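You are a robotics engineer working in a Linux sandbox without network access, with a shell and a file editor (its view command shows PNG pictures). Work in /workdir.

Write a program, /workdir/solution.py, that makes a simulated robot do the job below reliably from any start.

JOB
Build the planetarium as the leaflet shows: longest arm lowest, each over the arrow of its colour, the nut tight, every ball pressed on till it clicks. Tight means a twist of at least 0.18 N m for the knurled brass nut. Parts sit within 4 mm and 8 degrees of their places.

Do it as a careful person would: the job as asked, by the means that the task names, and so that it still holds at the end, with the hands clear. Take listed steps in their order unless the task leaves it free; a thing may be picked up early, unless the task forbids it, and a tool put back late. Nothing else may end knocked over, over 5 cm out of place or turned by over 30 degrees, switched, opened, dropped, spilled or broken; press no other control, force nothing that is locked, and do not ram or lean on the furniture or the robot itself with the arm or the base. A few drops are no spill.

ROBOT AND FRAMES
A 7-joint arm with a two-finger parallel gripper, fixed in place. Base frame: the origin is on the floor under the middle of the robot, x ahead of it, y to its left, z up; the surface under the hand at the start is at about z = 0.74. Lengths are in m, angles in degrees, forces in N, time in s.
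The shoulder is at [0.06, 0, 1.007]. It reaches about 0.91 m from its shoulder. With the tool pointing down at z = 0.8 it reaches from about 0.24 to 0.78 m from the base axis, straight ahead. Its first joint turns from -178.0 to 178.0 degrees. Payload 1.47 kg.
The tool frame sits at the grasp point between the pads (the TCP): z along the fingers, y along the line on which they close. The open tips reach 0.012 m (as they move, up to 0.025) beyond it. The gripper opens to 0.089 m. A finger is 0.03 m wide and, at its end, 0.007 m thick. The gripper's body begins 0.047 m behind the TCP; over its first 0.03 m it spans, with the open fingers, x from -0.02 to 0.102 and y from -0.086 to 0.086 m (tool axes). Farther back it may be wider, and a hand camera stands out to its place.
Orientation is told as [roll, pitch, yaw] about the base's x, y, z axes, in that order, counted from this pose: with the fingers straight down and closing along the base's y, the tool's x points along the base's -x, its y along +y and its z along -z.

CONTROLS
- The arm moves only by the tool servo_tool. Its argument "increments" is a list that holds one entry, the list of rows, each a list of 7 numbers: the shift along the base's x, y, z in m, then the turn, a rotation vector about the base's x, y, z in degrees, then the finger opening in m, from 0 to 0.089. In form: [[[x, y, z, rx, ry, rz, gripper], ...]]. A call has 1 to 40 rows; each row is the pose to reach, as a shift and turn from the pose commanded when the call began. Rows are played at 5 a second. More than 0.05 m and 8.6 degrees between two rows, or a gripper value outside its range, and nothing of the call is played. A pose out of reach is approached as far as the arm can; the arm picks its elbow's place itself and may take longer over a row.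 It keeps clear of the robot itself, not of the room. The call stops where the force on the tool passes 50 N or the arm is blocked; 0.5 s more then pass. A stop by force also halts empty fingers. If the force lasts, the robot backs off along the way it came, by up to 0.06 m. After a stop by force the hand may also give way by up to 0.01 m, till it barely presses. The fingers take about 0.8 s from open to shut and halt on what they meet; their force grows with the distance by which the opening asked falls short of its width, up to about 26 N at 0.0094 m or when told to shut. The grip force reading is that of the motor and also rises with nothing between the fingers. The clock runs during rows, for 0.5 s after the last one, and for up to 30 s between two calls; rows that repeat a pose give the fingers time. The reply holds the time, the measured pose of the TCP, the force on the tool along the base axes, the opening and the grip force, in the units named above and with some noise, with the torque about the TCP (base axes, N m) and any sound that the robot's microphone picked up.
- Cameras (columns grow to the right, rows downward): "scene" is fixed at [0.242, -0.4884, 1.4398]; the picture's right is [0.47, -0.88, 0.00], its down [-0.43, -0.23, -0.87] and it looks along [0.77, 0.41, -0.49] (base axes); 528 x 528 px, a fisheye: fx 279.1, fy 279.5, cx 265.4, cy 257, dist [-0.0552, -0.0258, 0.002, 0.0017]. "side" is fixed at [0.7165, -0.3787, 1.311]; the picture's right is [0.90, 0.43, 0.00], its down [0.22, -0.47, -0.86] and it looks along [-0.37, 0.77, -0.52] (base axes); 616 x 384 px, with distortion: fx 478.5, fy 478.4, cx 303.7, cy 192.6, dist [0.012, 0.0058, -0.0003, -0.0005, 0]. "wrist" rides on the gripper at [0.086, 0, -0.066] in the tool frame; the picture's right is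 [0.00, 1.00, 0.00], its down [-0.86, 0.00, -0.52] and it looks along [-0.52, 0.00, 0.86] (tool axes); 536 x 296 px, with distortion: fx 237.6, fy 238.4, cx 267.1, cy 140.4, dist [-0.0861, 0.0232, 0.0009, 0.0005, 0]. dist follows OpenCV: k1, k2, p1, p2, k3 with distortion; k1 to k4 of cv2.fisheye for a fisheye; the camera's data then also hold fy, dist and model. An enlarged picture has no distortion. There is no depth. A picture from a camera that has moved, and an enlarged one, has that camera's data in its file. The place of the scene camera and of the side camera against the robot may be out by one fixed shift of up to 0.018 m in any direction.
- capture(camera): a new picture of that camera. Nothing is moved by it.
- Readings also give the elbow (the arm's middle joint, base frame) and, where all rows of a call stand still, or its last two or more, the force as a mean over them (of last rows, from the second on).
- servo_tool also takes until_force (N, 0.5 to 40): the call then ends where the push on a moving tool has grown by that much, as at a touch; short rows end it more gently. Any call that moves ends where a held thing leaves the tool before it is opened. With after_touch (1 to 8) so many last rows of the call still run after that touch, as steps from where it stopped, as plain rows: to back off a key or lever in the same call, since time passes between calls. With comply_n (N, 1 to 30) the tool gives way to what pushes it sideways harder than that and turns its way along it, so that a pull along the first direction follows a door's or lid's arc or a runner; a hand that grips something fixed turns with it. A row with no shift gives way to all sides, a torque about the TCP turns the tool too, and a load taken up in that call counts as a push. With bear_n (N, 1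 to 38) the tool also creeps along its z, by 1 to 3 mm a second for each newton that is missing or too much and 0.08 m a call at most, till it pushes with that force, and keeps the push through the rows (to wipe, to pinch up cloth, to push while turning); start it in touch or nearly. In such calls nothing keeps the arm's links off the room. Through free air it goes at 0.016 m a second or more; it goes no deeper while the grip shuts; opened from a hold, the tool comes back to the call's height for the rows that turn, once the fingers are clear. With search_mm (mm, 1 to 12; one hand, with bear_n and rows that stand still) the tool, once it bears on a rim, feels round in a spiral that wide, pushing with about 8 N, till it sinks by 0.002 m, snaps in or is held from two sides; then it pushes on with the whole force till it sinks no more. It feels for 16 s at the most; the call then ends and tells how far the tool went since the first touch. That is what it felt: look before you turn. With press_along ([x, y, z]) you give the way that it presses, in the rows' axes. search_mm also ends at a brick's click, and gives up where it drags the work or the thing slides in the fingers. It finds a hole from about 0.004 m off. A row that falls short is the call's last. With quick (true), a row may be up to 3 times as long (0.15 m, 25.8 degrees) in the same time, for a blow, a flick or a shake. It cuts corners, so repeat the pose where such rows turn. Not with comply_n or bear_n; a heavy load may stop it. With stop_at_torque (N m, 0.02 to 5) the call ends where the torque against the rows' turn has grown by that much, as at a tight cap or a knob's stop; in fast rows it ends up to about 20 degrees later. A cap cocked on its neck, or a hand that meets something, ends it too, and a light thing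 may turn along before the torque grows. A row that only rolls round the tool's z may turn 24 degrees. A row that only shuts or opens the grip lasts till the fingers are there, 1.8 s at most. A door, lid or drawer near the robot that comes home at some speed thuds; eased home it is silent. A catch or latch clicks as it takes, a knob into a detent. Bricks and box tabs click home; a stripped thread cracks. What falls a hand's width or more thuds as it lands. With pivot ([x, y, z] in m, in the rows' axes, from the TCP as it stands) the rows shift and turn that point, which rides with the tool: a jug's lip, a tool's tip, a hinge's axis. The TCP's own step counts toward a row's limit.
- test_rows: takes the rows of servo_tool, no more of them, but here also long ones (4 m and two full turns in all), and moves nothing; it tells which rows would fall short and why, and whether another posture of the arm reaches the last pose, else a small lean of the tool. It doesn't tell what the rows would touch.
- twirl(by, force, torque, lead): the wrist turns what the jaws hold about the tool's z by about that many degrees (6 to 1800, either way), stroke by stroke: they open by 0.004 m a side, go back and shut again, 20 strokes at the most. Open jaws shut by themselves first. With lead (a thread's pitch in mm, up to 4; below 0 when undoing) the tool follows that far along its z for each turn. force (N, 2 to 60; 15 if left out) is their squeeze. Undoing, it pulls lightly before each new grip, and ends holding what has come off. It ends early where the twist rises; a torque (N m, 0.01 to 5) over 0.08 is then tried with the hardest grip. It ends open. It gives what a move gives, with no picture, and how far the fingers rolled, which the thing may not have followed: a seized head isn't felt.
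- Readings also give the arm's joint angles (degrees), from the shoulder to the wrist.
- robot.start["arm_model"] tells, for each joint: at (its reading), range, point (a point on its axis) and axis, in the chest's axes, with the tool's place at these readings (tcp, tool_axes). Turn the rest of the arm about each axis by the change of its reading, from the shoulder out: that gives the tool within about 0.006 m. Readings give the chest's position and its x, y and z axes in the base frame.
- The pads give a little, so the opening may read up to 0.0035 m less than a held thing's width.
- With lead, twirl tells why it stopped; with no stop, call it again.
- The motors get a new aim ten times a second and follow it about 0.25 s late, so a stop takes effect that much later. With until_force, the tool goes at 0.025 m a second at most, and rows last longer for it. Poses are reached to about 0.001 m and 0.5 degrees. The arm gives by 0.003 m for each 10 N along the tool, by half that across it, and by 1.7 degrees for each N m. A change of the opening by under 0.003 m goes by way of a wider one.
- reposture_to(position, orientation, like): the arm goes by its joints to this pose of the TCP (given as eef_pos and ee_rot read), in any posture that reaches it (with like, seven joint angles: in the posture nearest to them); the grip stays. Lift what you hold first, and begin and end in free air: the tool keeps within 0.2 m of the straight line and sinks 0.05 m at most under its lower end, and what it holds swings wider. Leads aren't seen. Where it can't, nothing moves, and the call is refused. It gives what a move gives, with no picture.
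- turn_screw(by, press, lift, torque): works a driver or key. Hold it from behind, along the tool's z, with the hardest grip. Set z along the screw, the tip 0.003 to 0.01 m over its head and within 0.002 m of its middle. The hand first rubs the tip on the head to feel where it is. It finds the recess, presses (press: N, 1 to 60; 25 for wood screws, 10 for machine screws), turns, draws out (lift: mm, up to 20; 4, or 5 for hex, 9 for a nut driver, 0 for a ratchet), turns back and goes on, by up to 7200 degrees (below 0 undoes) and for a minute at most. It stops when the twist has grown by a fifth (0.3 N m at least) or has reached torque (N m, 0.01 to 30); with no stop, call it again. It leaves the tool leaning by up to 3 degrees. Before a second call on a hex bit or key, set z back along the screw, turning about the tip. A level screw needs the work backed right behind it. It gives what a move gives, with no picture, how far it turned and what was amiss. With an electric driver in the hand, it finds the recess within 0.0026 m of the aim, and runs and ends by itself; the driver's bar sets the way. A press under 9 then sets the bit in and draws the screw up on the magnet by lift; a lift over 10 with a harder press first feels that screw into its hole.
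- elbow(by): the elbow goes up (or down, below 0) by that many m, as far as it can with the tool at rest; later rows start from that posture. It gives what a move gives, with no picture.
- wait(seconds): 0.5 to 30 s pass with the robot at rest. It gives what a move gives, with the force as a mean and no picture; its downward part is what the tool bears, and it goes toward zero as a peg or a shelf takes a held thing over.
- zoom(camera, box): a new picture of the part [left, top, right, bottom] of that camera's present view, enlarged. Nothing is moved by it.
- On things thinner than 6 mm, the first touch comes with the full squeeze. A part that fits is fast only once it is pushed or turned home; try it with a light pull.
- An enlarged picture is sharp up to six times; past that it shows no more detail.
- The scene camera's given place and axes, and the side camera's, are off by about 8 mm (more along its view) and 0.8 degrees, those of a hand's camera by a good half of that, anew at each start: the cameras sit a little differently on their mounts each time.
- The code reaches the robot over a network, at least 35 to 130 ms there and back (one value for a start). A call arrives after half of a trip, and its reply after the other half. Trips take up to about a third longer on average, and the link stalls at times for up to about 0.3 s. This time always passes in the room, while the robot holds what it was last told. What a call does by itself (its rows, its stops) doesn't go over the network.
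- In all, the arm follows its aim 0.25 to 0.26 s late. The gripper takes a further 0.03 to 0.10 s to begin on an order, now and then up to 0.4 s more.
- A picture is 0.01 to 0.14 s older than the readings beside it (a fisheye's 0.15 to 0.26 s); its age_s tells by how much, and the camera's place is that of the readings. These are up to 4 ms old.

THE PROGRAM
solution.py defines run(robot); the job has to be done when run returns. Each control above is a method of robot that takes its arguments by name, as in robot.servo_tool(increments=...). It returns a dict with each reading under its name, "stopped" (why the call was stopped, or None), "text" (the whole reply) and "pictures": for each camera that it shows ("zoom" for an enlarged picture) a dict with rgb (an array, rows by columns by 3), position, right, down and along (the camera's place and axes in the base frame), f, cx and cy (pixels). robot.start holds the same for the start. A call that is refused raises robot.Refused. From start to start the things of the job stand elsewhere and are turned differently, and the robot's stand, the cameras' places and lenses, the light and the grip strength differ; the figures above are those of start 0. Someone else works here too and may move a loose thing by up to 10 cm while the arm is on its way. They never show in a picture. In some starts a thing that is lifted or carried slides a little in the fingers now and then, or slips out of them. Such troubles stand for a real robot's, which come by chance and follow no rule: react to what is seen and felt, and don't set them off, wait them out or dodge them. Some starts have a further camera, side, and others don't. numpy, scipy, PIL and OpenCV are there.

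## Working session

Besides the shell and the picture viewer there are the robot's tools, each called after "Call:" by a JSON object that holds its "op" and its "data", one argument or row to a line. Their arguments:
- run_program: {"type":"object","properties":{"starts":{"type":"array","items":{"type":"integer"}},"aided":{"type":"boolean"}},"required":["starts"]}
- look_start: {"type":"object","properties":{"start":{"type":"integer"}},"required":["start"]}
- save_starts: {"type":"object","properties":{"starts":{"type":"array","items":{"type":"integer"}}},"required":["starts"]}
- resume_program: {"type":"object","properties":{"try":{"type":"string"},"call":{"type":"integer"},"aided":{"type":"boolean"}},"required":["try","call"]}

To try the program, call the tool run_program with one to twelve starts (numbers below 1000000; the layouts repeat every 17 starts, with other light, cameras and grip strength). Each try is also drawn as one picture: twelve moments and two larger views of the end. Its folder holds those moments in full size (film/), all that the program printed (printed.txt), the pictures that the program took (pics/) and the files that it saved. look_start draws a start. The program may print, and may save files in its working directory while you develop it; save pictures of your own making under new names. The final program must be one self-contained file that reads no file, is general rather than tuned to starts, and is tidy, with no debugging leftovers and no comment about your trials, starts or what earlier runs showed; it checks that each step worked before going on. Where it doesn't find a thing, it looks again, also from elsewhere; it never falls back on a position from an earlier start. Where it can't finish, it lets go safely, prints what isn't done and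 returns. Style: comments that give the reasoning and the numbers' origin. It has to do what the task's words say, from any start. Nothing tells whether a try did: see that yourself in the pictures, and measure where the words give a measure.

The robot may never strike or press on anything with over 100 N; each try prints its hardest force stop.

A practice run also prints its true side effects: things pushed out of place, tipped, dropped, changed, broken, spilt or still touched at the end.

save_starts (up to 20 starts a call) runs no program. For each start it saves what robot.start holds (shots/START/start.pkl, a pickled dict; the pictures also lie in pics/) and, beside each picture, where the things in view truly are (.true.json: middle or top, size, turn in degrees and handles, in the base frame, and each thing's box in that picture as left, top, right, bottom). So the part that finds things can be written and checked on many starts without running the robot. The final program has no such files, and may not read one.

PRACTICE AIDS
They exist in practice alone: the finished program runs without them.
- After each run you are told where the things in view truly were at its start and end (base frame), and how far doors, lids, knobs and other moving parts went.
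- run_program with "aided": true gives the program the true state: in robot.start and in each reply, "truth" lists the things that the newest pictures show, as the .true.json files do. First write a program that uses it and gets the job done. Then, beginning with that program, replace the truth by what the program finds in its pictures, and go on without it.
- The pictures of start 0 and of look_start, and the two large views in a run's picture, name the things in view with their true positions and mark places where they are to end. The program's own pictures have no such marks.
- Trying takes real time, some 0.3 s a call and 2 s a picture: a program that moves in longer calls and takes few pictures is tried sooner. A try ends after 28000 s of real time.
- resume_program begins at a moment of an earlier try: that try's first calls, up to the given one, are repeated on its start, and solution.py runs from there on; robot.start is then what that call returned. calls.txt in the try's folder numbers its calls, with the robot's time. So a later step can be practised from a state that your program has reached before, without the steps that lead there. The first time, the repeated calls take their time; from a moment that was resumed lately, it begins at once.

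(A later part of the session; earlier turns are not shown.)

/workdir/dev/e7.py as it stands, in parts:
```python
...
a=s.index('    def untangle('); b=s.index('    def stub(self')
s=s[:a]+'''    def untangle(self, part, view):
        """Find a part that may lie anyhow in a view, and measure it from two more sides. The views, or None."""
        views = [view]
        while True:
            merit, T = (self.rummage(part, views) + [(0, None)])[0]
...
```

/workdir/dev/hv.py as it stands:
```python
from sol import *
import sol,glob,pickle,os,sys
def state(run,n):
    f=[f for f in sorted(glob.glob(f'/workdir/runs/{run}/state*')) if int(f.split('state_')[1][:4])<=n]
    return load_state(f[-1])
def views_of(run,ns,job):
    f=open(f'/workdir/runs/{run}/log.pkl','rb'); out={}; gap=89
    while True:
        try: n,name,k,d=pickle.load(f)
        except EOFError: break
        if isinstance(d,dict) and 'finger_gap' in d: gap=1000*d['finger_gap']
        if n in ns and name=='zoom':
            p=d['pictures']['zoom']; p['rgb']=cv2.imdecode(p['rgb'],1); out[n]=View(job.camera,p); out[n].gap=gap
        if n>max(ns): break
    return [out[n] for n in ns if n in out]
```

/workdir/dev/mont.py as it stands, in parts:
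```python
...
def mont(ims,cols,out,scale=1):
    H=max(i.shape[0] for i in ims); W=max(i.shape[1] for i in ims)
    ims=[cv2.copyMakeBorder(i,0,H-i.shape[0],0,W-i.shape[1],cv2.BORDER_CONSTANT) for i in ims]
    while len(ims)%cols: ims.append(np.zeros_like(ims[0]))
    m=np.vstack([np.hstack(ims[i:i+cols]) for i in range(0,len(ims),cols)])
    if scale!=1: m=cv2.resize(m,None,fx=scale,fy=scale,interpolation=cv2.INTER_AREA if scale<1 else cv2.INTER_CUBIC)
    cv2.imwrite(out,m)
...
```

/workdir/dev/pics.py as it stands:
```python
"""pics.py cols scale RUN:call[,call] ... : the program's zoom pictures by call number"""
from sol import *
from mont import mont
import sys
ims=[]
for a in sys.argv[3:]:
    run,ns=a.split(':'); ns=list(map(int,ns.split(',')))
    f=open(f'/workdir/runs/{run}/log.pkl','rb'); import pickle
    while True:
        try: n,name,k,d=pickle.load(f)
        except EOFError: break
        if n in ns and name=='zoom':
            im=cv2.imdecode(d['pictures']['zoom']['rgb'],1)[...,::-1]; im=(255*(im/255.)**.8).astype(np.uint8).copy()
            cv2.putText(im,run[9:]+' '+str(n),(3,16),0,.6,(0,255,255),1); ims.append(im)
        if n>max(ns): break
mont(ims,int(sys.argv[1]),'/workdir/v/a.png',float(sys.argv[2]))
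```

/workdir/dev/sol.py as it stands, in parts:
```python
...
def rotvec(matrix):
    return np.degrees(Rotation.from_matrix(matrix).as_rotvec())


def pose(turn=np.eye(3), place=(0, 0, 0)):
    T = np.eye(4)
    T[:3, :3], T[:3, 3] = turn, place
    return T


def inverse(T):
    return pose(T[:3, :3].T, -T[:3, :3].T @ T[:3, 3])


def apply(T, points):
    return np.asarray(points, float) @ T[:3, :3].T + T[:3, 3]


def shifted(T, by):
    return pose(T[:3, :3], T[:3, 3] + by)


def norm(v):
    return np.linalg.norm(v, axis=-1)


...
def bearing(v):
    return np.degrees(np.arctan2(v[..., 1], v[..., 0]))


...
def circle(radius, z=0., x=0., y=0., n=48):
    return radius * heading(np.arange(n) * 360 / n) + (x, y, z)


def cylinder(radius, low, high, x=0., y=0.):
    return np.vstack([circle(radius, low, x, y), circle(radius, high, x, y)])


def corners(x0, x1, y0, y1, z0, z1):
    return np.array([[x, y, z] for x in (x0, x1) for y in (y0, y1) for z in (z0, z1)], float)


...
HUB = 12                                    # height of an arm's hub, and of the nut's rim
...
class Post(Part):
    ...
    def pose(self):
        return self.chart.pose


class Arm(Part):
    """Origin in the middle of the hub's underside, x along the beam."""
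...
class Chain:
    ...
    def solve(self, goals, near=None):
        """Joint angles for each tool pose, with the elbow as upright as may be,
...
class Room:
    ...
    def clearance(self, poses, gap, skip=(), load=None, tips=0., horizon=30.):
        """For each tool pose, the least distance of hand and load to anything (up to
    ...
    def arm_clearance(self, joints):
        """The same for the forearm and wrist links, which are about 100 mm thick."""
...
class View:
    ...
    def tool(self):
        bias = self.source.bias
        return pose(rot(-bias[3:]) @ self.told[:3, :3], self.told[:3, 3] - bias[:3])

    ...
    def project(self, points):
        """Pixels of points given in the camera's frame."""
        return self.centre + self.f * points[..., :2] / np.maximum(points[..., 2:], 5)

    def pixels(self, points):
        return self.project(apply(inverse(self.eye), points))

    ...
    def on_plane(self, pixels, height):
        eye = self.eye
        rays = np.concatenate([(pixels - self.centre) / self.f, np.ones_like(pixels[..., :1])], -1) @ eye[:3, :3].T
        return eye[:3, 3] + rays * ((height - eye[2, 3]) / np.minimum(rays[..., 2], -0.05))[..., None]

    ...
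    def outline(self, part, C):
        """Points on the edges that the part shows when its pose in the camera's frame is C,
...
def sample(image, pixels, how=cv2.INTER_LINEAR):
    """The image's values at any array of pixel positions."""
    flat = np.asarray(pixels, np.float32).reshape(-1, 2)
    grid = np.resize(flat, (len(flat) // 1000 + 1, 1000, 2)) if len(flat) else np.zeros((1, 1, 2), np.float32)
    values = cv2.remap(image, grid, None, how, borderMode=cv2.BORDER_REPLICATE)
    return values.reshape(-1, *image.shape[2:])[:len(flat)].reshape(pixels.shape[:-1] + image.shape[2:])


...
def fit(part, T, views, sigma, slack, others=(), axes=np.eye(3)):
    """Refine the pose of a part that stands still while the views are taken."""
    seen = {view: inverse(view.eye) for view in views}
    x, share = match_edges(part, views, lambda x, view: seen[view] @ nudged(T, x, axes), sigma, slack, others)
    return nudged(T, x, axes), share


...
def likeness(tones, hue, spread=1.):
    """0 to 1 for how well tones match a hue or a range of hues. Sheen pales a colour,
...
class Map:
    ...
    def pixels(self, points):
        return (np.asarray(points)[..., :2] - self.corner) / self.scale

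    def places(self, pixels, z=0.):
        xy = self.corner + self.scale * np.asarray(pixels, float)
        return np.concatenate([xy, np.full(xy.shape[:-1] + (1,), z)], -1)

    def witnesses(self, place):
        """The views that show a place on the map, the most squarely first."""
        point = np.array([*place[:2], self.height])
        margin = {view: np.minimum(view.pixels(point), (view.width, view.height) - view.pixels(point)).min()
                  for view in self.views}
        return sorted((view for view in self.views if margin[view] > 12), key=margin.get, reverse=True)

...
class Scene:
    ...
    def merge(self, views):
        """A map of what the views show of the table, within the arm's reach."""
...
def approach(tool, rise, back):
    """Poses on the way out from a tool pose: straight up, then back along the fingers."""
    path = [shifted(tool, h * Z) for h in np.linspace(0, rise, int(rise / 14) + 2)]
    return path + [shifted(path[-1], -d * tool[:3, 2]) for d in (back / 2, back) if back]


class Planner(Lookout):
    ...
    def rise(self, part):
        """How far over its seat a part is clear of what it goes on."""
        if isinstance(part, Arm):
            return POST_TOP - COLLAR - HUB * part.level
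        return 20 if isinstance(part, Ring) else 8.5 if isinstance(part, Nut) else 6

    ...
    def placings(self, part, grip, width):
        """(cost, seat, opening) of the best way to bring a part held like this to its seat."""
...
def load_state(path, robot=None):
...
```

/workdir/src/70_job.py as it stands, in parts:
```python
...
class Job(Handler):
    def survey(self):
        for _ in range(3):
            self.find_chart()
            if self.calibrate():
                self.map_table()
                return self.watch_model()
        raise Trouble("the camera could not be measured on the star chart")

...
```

```bash
cd /workdir; grep -n "check red arm" /tmp/l.txt; awk '/check red arm/{p=1} p' /tmp/l.txt | head -60; cd dev; cat > t1.py <<'E'
from hv import *
for f in sorted(glob.glob('/workdir/runs/02[34]_*/state_*survey.pkl')):
    j=load_state(f); c=j.cloths.beads
    d=norm(c[:,:2]-j.chart.pose[:2,3]) if len(c) else np.array([999])
    far=max((norm((p.pose[:3,3]-j.hand.chain.shoulder)[:2]),p.name) for p in j.parts if p.pose is not None and p.merit>.45)
    print(f[14:26],len(c),(d<100).sum(),'%.0f'%d.min(),'farthest %.0f %s'%far,'weak',[(p.name,round(float(p.merit),2) if p.pose is not None else None) for p in j.parts if p.pose is None or p.merit<.5])
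E
python3 t1.py
```

```text
162:[325 650s] check red arm 0.61 [0.14 0.25 1.04] [-0.23 0.29 0.12]
[325 650s] check red arm 0.61 [0.14 0.25 1.04] [-0.23 0.29 0.12]
[329 656s] review ['orange planet']
[330 656s] confirm green arm 0.62 [782.1 511.77 739.81] [0.32 0.8 -0.64] [0.05 -0.05 -0.56]
[330 656s] untangle green arm 1 0.45
[333 667s] untangle green arm 2 0.36
[336 679s] untangle green arm 3 0.36
[348 694s] found green arm [781.25 511.17 740.32] -167.11 0.73
[351 698s] review ['orange planet']
[352 698s] confirm green arm 0.62 [782.4 511.64 739.75] [1.15 0.46 -0.56] [0.05 -0.05 -0.32]
[352 698s] untangle green arm 1 0
[396 734s] found green arm [781.82 511.26 740.36] -166.58 0.77
[400 743s] review ['orange planet']
[401 743s] confirm green arm 0.61 [782.22 511.69 739.83] [0.39 0.43 -0.54] [0.03 -0.02 -0.76]
[401 743s] untangle green arm 1 0.24
[445 780s] no IK for [453.47 -560.17 983.11]
[445 780s] no IK for [577.3 -448.34 983.11]
[445 780s] no IK for [670.39 -309.88 983.11]
[445 780s] no IK for [727.23 -153.01 983.11]
[445 780s] no IK for [744.43 12.96 983.11]
[445 780s] no IK for [720.96 178.15 983.11]
[445 780s] no IK for [658.23 332.76 983.11]
[445 780s] no IK for [559.96 467.6 983.11]
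[445 780s] no IK for [431.99 574.66 983.11]
[445 780s] no IK for [281.91 647.58 983.11]
[445 780s] no IK for [118.66 682.03 983.11]
[445 780s] TROUBLE green arm it was not found
[490 816s] found green arm [781.27 511.39 740.52] -166.41 0.82
[493 823s] review ['orange planet']
[494 823s] confirm green arm 0.63 [782.62 511.35 739.87] [1.36 -0.04 -0.65] [0.04 -0.03 -0.95]
[494 823s] untangle green arm 1 0.45
[497 833s] untangle green arm 2 0.38
[500 846s] untangle green arm 3 0.35
[544 882s] no IK for [453.47 -560.17 983.11]
[544 882s] no IK for [577.3 -448.34 983.11]
[544 882s] no IK for [670.39 -309.88 983.11]
[544 882s] no IK for [727.23 -153.01 983.11]
[544 882s] no IK for [744.43 12.96 983.11]
[544 882s] no IK for [720.96 178.15 983.11]
[544 882s] no IK for [658.23 332.76 983.11]
[544 882s] no IK for [559.96 467.6 983.11]
[544 882s] no IK for [431.99 574.66 983.11]
[544 882s] no IK for [281.91 647.58 983.11]
[544 882s] no IK for [118.66 682.03 983.11]
[544 882s] TROUBLE green arm it was not found
[547 891s] end; real 1761.7
023_start100 292 0 486 farthest 772 red arm weak [('orange planet', 0.48)]
023_start101 274 0 510 farthest 808 moon weak []
023_start102 297 0 496 farthest 741 red arm weak [('white planet', 0.4)]
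023_start103 95 0 536 farthest 765 red arm weak [('orange planet', 0.36)]
023_start104 192 0 433 farthest 800 nut weak [('orange planet', 0.45)]
023_start105 248 0 528 farthest 667 yellow planet weak [('orange planet', 0.3)]
023_start106 280 0 514 farthest 782 orange arm weak [('orange planet', 0.49)]
023_start107 167 0 504 farthest 760 brown planet weak [('moon', 0.49), ('orange planet', 0.39)]
023_start108 47 0 543 farthest 791 red arm weak [('white arm', 0.28), ('white planet', 0.32), ('moon', 0.38), ('blue planet', None), ('teal planet', 0.27), ('yellow planet', 0.4), ('orange planet', 0.37), ('ring', None)]
023_start109 102 0 493 farthest 810 teal planet weak [('white planet', 0.42), ('moon', 0.46), ('orange planet', 0.28)]
023_start110 278 0 526 farthest 798 red arm weak [('orange planet', 0.48)]
023_start111 264 0 551 farthest 674 green arm weak [('moon', 0.48)]
024_start103 95 0 534 farthest 765 red arm weak [('orange planet', 0.38)]
024_start108 47 0 543 farthest 791 red arm weak [('yellow planet', 0.32), ('orange planet', 0.36)]
024_start112 254 0 498 farthest 835 green arm weak [('white planet', 0.3), ('yellow planet', 0.47)]
024_start113 188 0 497 farthest 721 blue planet weak [('blue arm', 0.46), ('white arm', 0.3), ('white planet', None), ('moon', 0.46), ('orange planet', 0.41)]
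024_start114 286 0 513 farthest 639 red arm weak [('orange planet', 0.41)]
024_start115 310 0 476 farthest 884 green arm weak [('orange planet', 0.41)]
024_start116 253 0 556 farthest 697 sun weak [('brown arm', 0.37), ('orange planet', 0.36)]
024_start117 298 0 485 farthest 772 red arm weak []
024_start118 290 0 508 farthest 742 orange arm weak [('yellow planet', 0.32)]
024_start119 299 0 498 farthest 741 red arm weak [('orange planet', 0.49)]
024_start120 94 0 534 farthest 765 red arm weak [('yellow planet', 0.42), ('orange planet', 0.36)]
024_start121 201 33 8 farthest 799 nut weak [('orange planet', 0.42)]
```

```bash
cd /workdir; grep -E "(found|lead|confirm) (white planet|moon|white arm)" runs/024_start113/out.txt | head -20 | cut -c1-150; cd dev; python3 pics.py 3 0.8 024_start115:329,330,333,336,132,133; cat > t1.py <<'E'
from hv import *
j=state('024_start115',76); part=j.parts[0]
sol.log=lambda *a:None
picks=j.picks(part); print(len(picks))
room,chain=j.room,j.hand.chain; print(chain.shoulder)
seat=j.seat(part)
for g in picks[:22]:
    grip=inverse(g.tool)@part.pose; tool=seat@inverse(grip)
    path=approach(tool,j.rise(part)+4,24)
    q,ok=chain.solve(path[0]); q2,ok2=chain.solve(shifted(path[-1],15*Z),q)
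    cl=room.clearance(path,g.width,[part.name],tips=12,horizon=12)
    who=[n for n in room.things if n!=part.name and room.things[n].pose is not None and room.clearance(path,g.width+8,[m for m in room.things if m!=n],tips=12,horizon=12).min()<2.5]
    print('%.1f'%g.cost,g.width,'lean %.0f yaw %.0f'%(np.degrees(np.arcsin(tool[2,0])),bearing(-tool[:3,0])),ok,ok2,'%.1f'%cl.min(),room.arm_clearance(q),who,'%.1f'%j.placings(part,grip,g.width)[0])
E
python3 t1.py
```

```text
[93 90s] found white arm [768.23  77.53 740.32] -175.16 0.3
[93 90s] lead white arm 0.22 [225.19 211.43 740.23]
[93 90s] lead white arm 0.22 [693.04  69.53 740.33]
[93 90s] found moon [394.71 294.09 754.37] 0.0 0.46
[93 90s] lead moon 0.39 [683.97  68.47 748.33]
[93 90s] lead moon 0.36 [ 323.96 -845.31  748.31]
[93 90s] lead moon 0.33 [441.64 302.87 754.28]
[152 220s] found white planet [407.86 283.14 758.3 ] -0.0 0.54
[268 412s] confirm white arm 0.23 [767.86  76.31 740.32] [-0.37 -1.22 -0.  ] [ 0.    0.   -4.72]
[456 698s] found white arm [395.53 294.65 746.06] 10.04 0.8
[465 728s] confirm white arm 0.95 [395.62 294.49 746.  ] [0.03 0.23 0.01] [ 0.03 -0.01  0.37]
[465 728s] confirm white arm 0.84 [395.61 294.5  746.1 ] [-0.01  0.01  0.09] [ 0.06 -0.02 -0.51]
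80
[  60.     0.  1006.9]
0.8 28 lean 0 yaw -47 [ True] [ True] -21.2 [114.92] ['post'] inf
0.8 28 lean -0 yaw 133 [ True] [ True] -21.2 [114.93] ['post'] inf
1.0 10 lean 0 yaw -47 [ True] [ True] 12.0 [148.79] [] inf
1.1 28 lean 0 yaw -67 [ True] [ True] -21.2 [114.93] ['post'] inf
1.1 28 lean 0 yaw -27 [ True] [ True] -21.2 [114.9] ['post'] inf
1.1 28 lean -0 yaw 153 [ True] [ True] -21.2 [114.91] ['post'] inf
1.2 28 lean 15 yaw 133 [ True] [ True] -19.6 [118.45] ['post'] inf
1.2 28 lean -15 yaw 133 [ True] [ True] -18.0 [113.56] ['post'] inf
1.2 28 lean 15 yaw -47 [ True] [ True] -19.6 [113.56] ['post'] inf
1.3 28 lean -0 yaw 113 [ True] [ True] -21.2 [114.93] ['post'] inf
1.5 28 lean -15 yaw -67 [ True] [ True] -18.1 [116.59] ['post'] inf
1.5 28 lean -15 yaw 153 [ True] [ True] -18.0 [112.51] ['post'] inf
1.5 28 lean 15 yaw -27 [ True] [ True] -19.6 [112.5] ['post'] inf
1.7 28 lean -15 yaw 113 [ True] [ True] -18.0 [114.93] ['post'] inf
1.7 28 lean 15 yaw -67 [ True] [ True] -19.6 [114.92] ['post'] inf
1.9 28 lean 15 yaw 113 [ True] [ True] -19.6 [116.59] ['post'] inf
2.0 28 lean 33 yaw -47 [ True] [ True] -4.7 [121.56] ['post'] inf
2.0 28 lean -15 yaw -47 [ True] [ True] -18.1 [118.44] ['post'] inf
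2.2 28 lean -33 yaw 133 [ True] [ True] 0.6 [121.56] ['post'] inf
2.2 28 lean 40 yaw -47 [ True] [False] 0.6 [120.85] ['post'] inf
2.3 28 lean -33 yaw 153 [ True] [False] 0.6 [116.88] ['post'] inf
2.3 28 lean 33 yaw -27 [ True] [False] -4.7 [116.86] ['post'] inf
```

View /workdir/v/a.png

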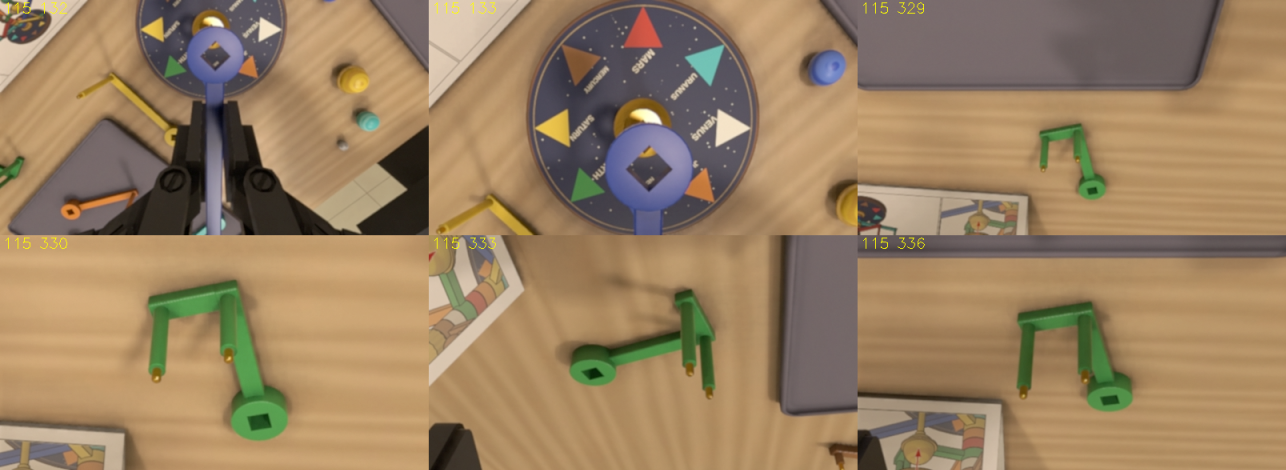

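```bash
cd /workdir/dev; cat > t1.py <<'E'
from hv import *
from mont import mont
j=state('024_start115',326); part=j.arms['green']
vs=views_of('024_start115',[330,333,336,352,401],j)
T,s=fit(part,part.pose,vs,(3,3,1,.3,.3,2),2.5); print(s,T[:3,3],rotvec(T[:3,:3]@part.pose[:3,:3].T))
ims=[]
for v in vs[:4]:
    T1,s=fit(part,T,[v],(3,3,.5,.1,.1,1),2.5); print(s)
    C=inverse(v.eye)@T1; p,nn=v.outline(part,C); px=v.project(apply(C,p)); lo=(px.min(0)-15).clip(0).astype(int); hi=(px.max(0)+15).astype(int)
    k=640/max(hi-lo); im=cv2.resize(v.rgb[lo[1]:hi[1],lo[0]:hi[0],::-1].copy(),None,fx=k,fy=k,interpolation=cv2.INTER_CUBIC)
    for u in px: cv2.circle(im,tuple(int(x) for x in (k*(u-lo+.5)-.5).round()),1,(0,0,255),-1)
    o=np.zeros((640,640,3),np.uint8); o[:im.shape[0],:im.shape[1]]=im[:640,:640]; ims.append(o)
mont(ims,2,'/workdir/v/a.png',1.)
E
python3 t1.py
```

```text
0.6400541271989174 [781.97 511.77 739.95] [ 0.17 -0.11 -0.63]
0.6366459627329193
0.8432835820895522
0.6573705179282868
0.6412698412698413
```

View /workdir/v/a.png

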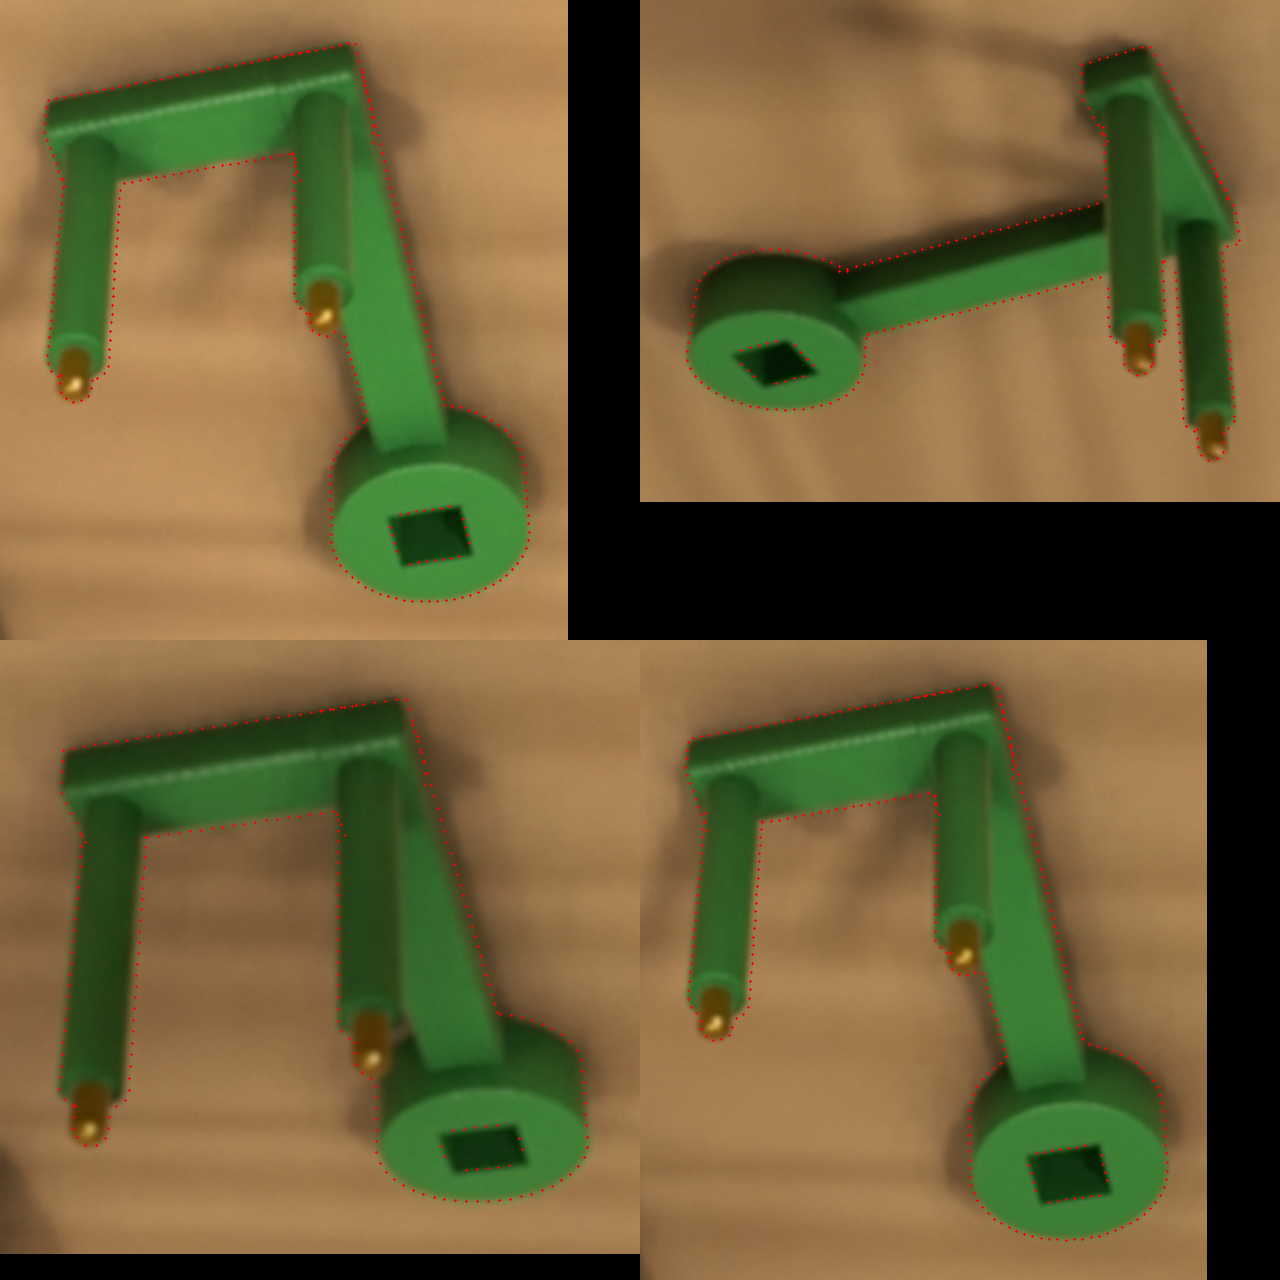

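```bash
cd /workdir/dev; cat > t1.py <<'E'
from hv import *
import re
def make(y,z,zg,L=71,w=5,ye=5):
    a=Arm('green'); a.pins={'green':np.array([L,0,zg]),'moon':np.array([L,y,z])}
    a.shapes=[cylinder(14,0,HUB),corners(10,L+5,-w,w,1,7),corners(L-5,L+5,0,y+ye,1,7)]
    for x,y,z in a.pins.values(): a.shapes+=[cylinder(3.5,7,z,x,y),np.vstack([cylinder(1.75,z,z+4.8,x,y),circle(.8,z+6,x,y)])]
    return a
j=state('024_start115',326); part=j.arms['green']
sets=[(part.pose,views_of('024_start115',[330,333,336,352,401],j))]
for run in ['024_start112','024_start114','024_start116','024_start117','024_start119']:
    L=open(f'/workdir/runs/{run}/out.txt').read()
    ns=sorted({int(m) for m in re.findall(r'\[(\d+) \d+s\] confirm green arm',L)})
    j=state(run,ns[0]); sets.append((j.arms['green'].pose,views_of(run,ns[:2],j)))
for args in [(29,44,40),(29.5,44,40),(30,44,40),(30.5,44,40),(30,43,40),(30,45,40),(30,44,39),(30,44,41),(30,44,40,71,5,4),(30,44,40,70.5),(30,44,40,71.5),(30,44,40,71,4.7)]:
    a=make(*args); r=[fit(a,T,vs,(3,3,1,1,1,2),2.5) for T,vs in sets]
    print(args,np.round([s for _,s in r],2),'%.3f'%np.mean([s for _,s in r]),np.round(np.mean([T[2,:2] for T,_ in r],0)*57.3,2))
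E
python3 t1.py
```

```text
(29, 44, 40) [0.66 0.97 0.94 0.89 0.96 0.96] 0.896 [-0.57  0.22]
(29.5, 44, 40) [0.63 0.97 0.93 0.84 0.95 0.93] 0.873 [-0.65  0.68]
(30, 44, 40) [0.58 0.96 0.92 0.82 0.94 0.92] 0.856 [-0.6   0.97]
(30.5, 44, 40) [0.58 0.93 0.91 0.8  0.93 0.88] 0.836 [-0.53  1.23]
(30, 43, 40) [0.62 0.96 0.92 0.83 0.94 0.93] 0.865 [-0.57  1.01]
(30, 45, 40) [0.58 0.96 0.92 0.82 0.95 0.9 ] 0.854 [-0.6   1.08]
(30, 44, 39) [0.59 0.96 0.92 0.82 0.94 0.92] 0.857 [-0.62  1.01]
(30, 44, 41) [0.58 0.95 0.92 0.82 0.94 0.92] 0.856 [-0.58  0.96]
(30, 44, 40, 71, 5, 4) [0.62 0.97 0.93 0.83 0.96 0.92] 0.871 [-0.57  0.91]
(30, 44, 40, 70.5) [0.58 0.91 0.89 0.78 0.93 0.9 ] 0.833 [-0.6  1. ]
(30, 44, 40, 71.5) [0.59 0.95 0.92 0.85 0.94 0.91] 0.860 [-0.47  0.93]
(30, 44, 40, 71, 4.7) [0.66 0.95 0.89 0.89 0.9  0.81] 0.851 [-0.45  0.9 ]
```

```bash
cd /workdir/dev; sed -i 's/^for args in .*/for args in [(29,44,40),(28.5,44,40),(28,44,40),(28.5,43,40),(28.5,44,40,71,5,5.5),(28,44,40,71,5,5.5),(29,44,40,71,5,4.5),(28,42,40),(28,43,40)]:/' t1.py; python3 t1.py; cat > t2.py <<'E'
from hv import *
import sys
run=sys.argv[1]
j=load_state(glob.glob(f'/workdir/runs/{run}/state_*views.pkl')[0])
p=j.merge(j.views); t=p.tones
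s=np.exp(t[...,2]/8); rgb=np.stack([t[...,0],100-t[...,0]-t[...,1],t[...,1]],-1)/100*s[...,None]-4
im=np.ascontiguousarray((rgb.clip(0,255)*p.known[...,None]).astype(np.uint8)[...,::-1])
for b in j.parts:
    if b.pose is not None:
        u=p.pixels(b.pose[:3,3]).astype(int); cv2.putText(im,'%s %.2f'%(b.name[:8],b.merit),(int(u[0])+10,int(u[1])-10),0,.4,(255,255,255),1); cv2.circle(im,(int(u[0]),int(u[1])),2,(0,0,0),-1)
cv2.imwrite('/workdir/v/a.png',im); print(im.shape,j.camera.balance)
E
python3 t2.py 024_start113
```

```text
(29, 44, 40) [0.66 0.97 0.94 0.89 0.96 0.96] 0.896 [-0.57  0.22]
(28.5, 44, 40) [0.63 0.95 0.93 0.86 0.96 0.93] 0.878 [-0.52  0.04]
(28, 44, 40) [0.62 0.95 0.92 0.88 0.93 0.91] 0.867 [-0.45 -0.21]
(28.5, 43, 40) [0.63 0.95 0.93 0.86 0.95 0.92] 0.874 [-0.38 -0.06]
(28.5, 44, 40, 71, 5, 5.5) [0.62 0.96 0.93 0.87 0.96 0.93] 0.878 [-0.54  0.08]
(28, 44, 40, 71, 5, 5.5) [0.6  0.95 0.92 0.87 0.93 0.92] 0.865 [-0.43 -0.2 ]
(29, 44, 40, 71, 5, 4.5) [0.68 0.96 0.94 0.88 0.95 0.97] 0.897 [-0.59  0.36]
(28, 42, 40) [0.63 0.94 0.92 0.89 0.94 0.94] 0.876 [-0.47 -0.12]
(28, 43, 40) [0.64 0.94 0.91 0.9  0.93 0.91] 0.872 [-0.42 -0.21]
(1253, 761, 3) [1.03 0.99 0.99]
```

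View /workdir/v/a.png

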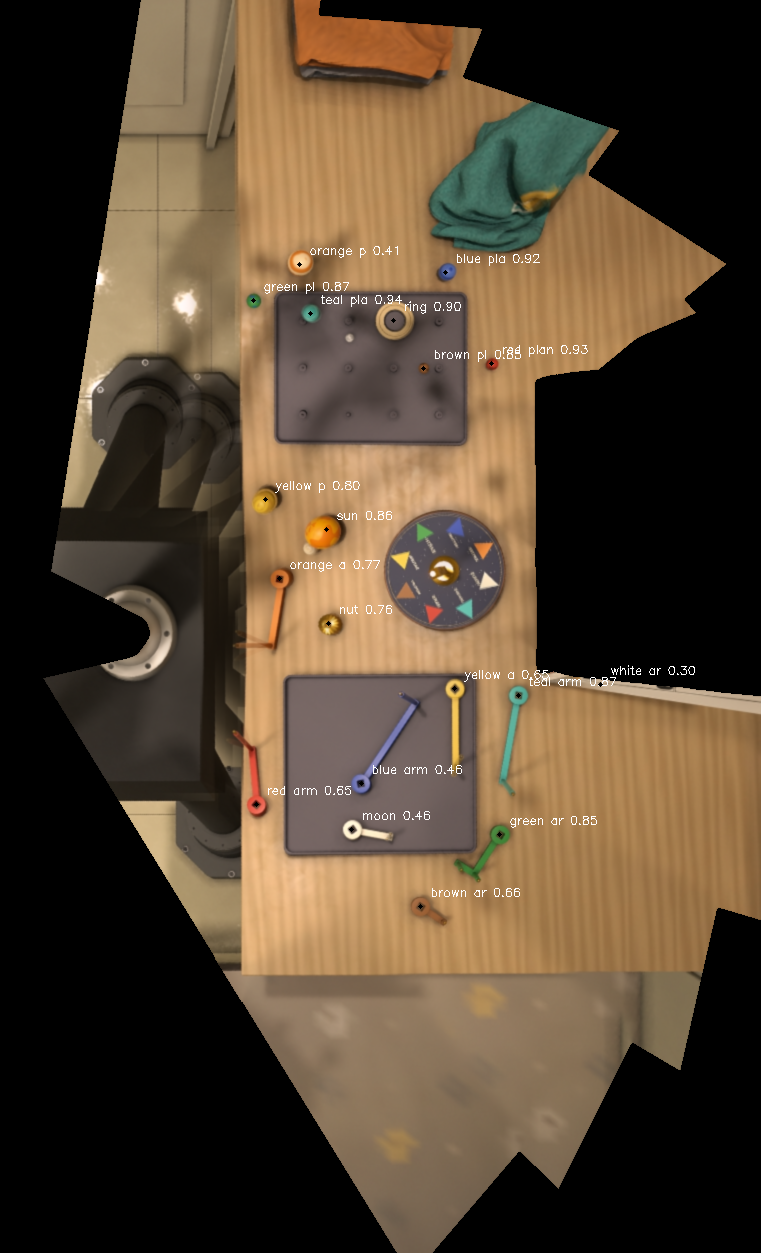

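```bash
cd /workdir/dev; cat > t3.py <<'E'
from hv import *
import re
from multiprocessing import Pool
def one(f):
    run=f.split('/')[3]; j=load_state(f); L=open(f'/workdir/runs/{run}/out.txt').read()
    sol.log=lambda *a:None
    p=j.merge(j.views); out=run[9:]+' '
    for name in ('white arm','white planet','moon','orange planet','blue arm'):
        b=j.room.things[name]
        m=[x for x in re.findall(r'confirm %s ([\d.]+) \[([^\]]*)\]'%name,L) if float(x[0])>.7]
        if not m and run.endswith('113') and name=='moon': pl=p.places((350,338),750)
        elif not m: out+='|'+' '*27; continue
        else: pl=np.array(m[0][1].split(),float)
        v=p.witnesses(pl)[0]; pl=v.on_plane(v.pixels(pl+b.top[1]*Z),p.height)
        pts=pl+(circle(10,n=12) if 'arm' in name else np.vstack([circle(r*b.top[0],n=8) for r in (.3,.6)]))
        t=sample(p.tones,p.pixels(pts)); md=np.median(t,0)
        out+='| %.1f %.1f %3.0f lk %.2f m %.2f '%(md[0],md[1],np.exp(md[2]/8)/3,likeness(t,b.hue,1.1).mean(),b.merit if b.pose is not None and norm((b.pose[:3,3]-pl)[:2])<15 else 0)
    return out
for r in Pool(2).map(one,sorted(glob.glob('/workdir/runs/02[34]_*/state_*views.pkl'))): print(r)
E
python3 t3.py
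```

```text
100 | 38.0 28.0 196 lk 0.88 m 0.73 | 40.0 25.8 165 lk 1.00 m 0.64 | 36.7 29.9 165 lk 1.00 m 0.57 | 42.7 23.4 184 lk 0.76 m 0.48 | 24.7 47.6 103 lk 0.95 m 0.89 
101 | 38.5 27.5 212 lk 0.98 m 0.61 | 40.8 24.8 126 lk 1.00 m 0.87 | 37.7 28.9 130 lk 0.98 m 0.00 | 44.1 22.0 134 lk 0.92 m 0.84 | 29.5 41.0 125 lk 0.47 m 0.54 
102 | 40.4 25.4 144 lk 0.30 m 0.53 | 40.8 25.1 198 lk 0.99 m 0.40 | 38.4 28.3 154 lk 0.91 m 0.61 | 44.8 21.3 188 lk 0.86 m 0.53 | 22.7 50.0  90 lk 0.80 m 0.90 
103 |                           |                           |                           |                           | 29.5 41.0 131 lk 0.51 m 0.62 
104 | 38.3 27.5 204 lk 0.99 m 0.61 | 39.6 26.1 198 lk 1.00 m 0.83 | 37.5 29.1 168 lk 0.99 m 0.00 | 56.7 12.3 110 lk 0.97 m 0.45 | 27.8 43.5 142 lk 0.76 m 0.84 
105 | 38.4 27.7 222 lk 0.98 m 0.71 | 40.1 25.7 175 lk 1.00 m 0.77 | 37.6 29.0 145 lk 1.00 m 0.67 | 42.6 23.6 181 lk 0.82 m 0.30 | 26.9 44.6 121 lk 0.83 m 0.54 
106 | 38.1 27.9 166 lk 0.95 m 0.55 | 39.3 26.4 156 lk 0.99 m 0.86 | 36.5 30.1 149 lk 1.00 m 0.65 | 48.6 18.6 106 lk 0.92 m 0.49 | 27.0 44.3 106 lk 0.85 m 0.80 
107 | 37.6 28.5 141 lk 0.76 m 0.57 | 38.8 26.9  99 lk 0.95 m 0.73 | 36.6 30.0 100 lk 1.00 m 0.49 | 45.4 21.2  99 lk 0.86 m 0.39 | 25.3 47.0  74 lk 0.98 m 0.76 
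108 | 40.6 25.6 147 lk 0.30 m 0.00 |                           |                           |                           | 24.7 47.7  62 lk 0.96 m 0.89 
109 | 38.8 27.2 203 lk 0.96 m 0.69 | 40.3 25.6 164 lk 1.00 m 0.42 | 37.8 28.8 142 lk 0.97 m 0.00 | 44.9 21.6 162 lk 0.88 m 0.28 | 26.5 45.2 113 lk 0.90 m 0.83 
110 | 38.3 27.7 190 lk 0.98 m 0.73 | 39.8 25.9 165 lk 1.00 m 0.58 | 36.9 29.6 153 lk 1.00 m 0.69 | 44.2 22.1 139 lk 0.91 m 0.48 | 25.3 46.7  95 lk 0.95 m 0.90 
111 | 37.9 28.0 161 lk 0.91 m 0.71 | 38.3 27.8 167 lk 0.81 m 0.62 | 36.8 29.7 123 lk 1.00 m 0.48 | 43.4 22.8 126 lk 0.87 m 0.87 | 23.9 48.5  74 lk 0.95 m 0.67 
103 | 38.0 28.0 213 lk 0.92 m 0.73 | 39.7 26.1 186 lk 1.00 m 0.75 | 37.1 29.5 154 lk 1.00 m 0.60 | 46.4 20.3 136 lk 0.90 m 0.38 | 29.1 41.7 142 lk 0.57 m 0.66 
108 | 38.6 27.4 149 lk 0.98 m 0.78 | 39.3 26.4 184 lk 0.98 m 0.78 | 37.2 29.4 143 lk 0.99 m 0.52 | 47.4 19.5 142 lk 0.91 m 0.36 | 23.5 49.4  70 lk 0.86 m 0.84 
112 | 39.2 26.7 122 lk 0.85 m 0.79 | 39.4 26.5 201 lk 0.99 m 0.00 | 37.4 29.3 154 lk 0.99 m 0.54 | 43.7 22.7 161 lk 0.88 m 0.79 | 25.9 46.0 100 lk 0.89 m 0.88 
113 | 36.3 29.5 243 lk 0.30 m 0.00 |                           | 36.6 30.2 173 lk 1.00 m 0.00 |                           | 28.1 43.0 147 lk 0.65 m 0.46 
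114 | 38.8 27.1 175 lk 0.95 m 0.70 | 40.2 25.8 170 lk 0.98 m 0.64 | 37.4 29.3 164 lk 0.99 m 0.53 | 42.9 23.5 199 lk 0.82 m 0.41 | 25.7 46.3 103 lk 0.91 m 0.82 
115 |                           |                           |                           |                           | 22.8 50.1  84 lk 0.81 m 0.81 
116 | 38.8 27.1 167 lk 0.95 m 0.67 | 40.0 25.8 156 lk 1.00 m 0.56 | 37.0 29.7 134 lk 1.00 m 0.64 | 47.5 19.7 134 lk 0.92 m 0.36 | 23.1 49.5  78 lk 0.85 m 0.84 
117 | 38.4 27.8 183 lk 0.97 m 0.77 | 40.0 25.8 154 lk 1.00 m 0.55 | 36.9 29.9 154 lk 1.00 m 0.60 | 43.6 22.8 172 lk 0.84 m 0.56 | 25.0 47.3  82 lk 0.94 m 0.92 
118 | 38.2 27.8 200 lk 0.95 m 0.70 | 40.3 25.5 144 lk 1.00 m 0.85 | 37.0 29.8 159 lk 1.00 m 0.61 | 42.8 23.5 182 lk 0.81 m 0.81 | 29.2 41.6 132 lk 0.54 m 0.58 
119 | 38.8 27.1 152 lk 0.95 m 0.77 | 39.7 26.3 191 lk 0.99 m 0.58 | 37.0 29.9 153 lk 0.99 m 0.64 | 44.6 22.1 179 lk 0.86 m 0.49 | 21.1 52.3  93 lk 0.57 m 0.79 
120 | 38.2 28.0 180 lk 0.94 m 0.77 | 39.7 26.2 175 lk 0.99 m 0.63 | 37.1 29.6 141 lk 1.00 m 0.66 | 47.0 20.0 118 lk 0.91 m 0.36 | 27.9 43.5 102 lk 0.77 m 0.77 
121 |                           |                           |                           |                           | 23.3 49.6  64 lk 0.89 m 0.89 
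```

```bash
cd /workdir; ls; wc -l src/*.py; cp -r src src_024 2>/dev/null; cat build.py
```

```text
build.py
dev
pics
runs
shots
solution.py
src
src_022
src_023
start0
v
     7 src/00_head.py
   129 src/10_geometry.py
   268 src/15_parts.py
   211 src/20_robot.py
   224 src/30_room.py
   299 src/40_camera.py
   168 src/45_map.py
    78 src/47_tumble.py
   263 src/50_survey.py
   294 src/55_look.py
   255 src/60_grasp.py
   367 src/70_job.py
    15 src/90_run.py
  2578 total
#!/usr/bin/env python3
"""build.py [final] [resume=state.pkl] [tail=file.py]"""
import glob,sys,ast,re
opt=dict((a.split('=')+[1])[:2] for a in sys.argv[1:])
src=''.join(open(f).read() for f in sorted(glob.glob('/workdir/src/*.py')))
if 'final' in opt:
    lines=src.split('\n'); drop=set()
    for n in ast.walk(ast.parse(src)):
        if isinstance(n,ast.Expr) and isinstance(n.value,ast.Call) and getattr(n.value.func,'id','') in('log','checkpoint','keep'):
            drop|=set(range(n.lineno-1,n.end_lineno))
    src='\n'.join(l for i,l in enumerate(lines) if i not in drop)
    src=re.sub(r'\n{4,}','\n\n\n',src).rstrip()+'\n'
else:
    r=sorted(glob.glob('/workdir/runs/'+opt['resume']))[0] if 'resume' in opt else None
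    src+='\nRESUME=%r\n'%r+'def resume(job): job.finish()\n'
    if 'tail' in opt: src+=open(opt['tail']).read()
    src+=open('/workdir/dev/harness.py').read()
    open('/workdir/dev/sol.py','w').write(src)
    if r: print(r)
compile(src,'solution.py','exec')
if 'offline' not in opt: open('/workdir/solution.py','w').write(src)
```

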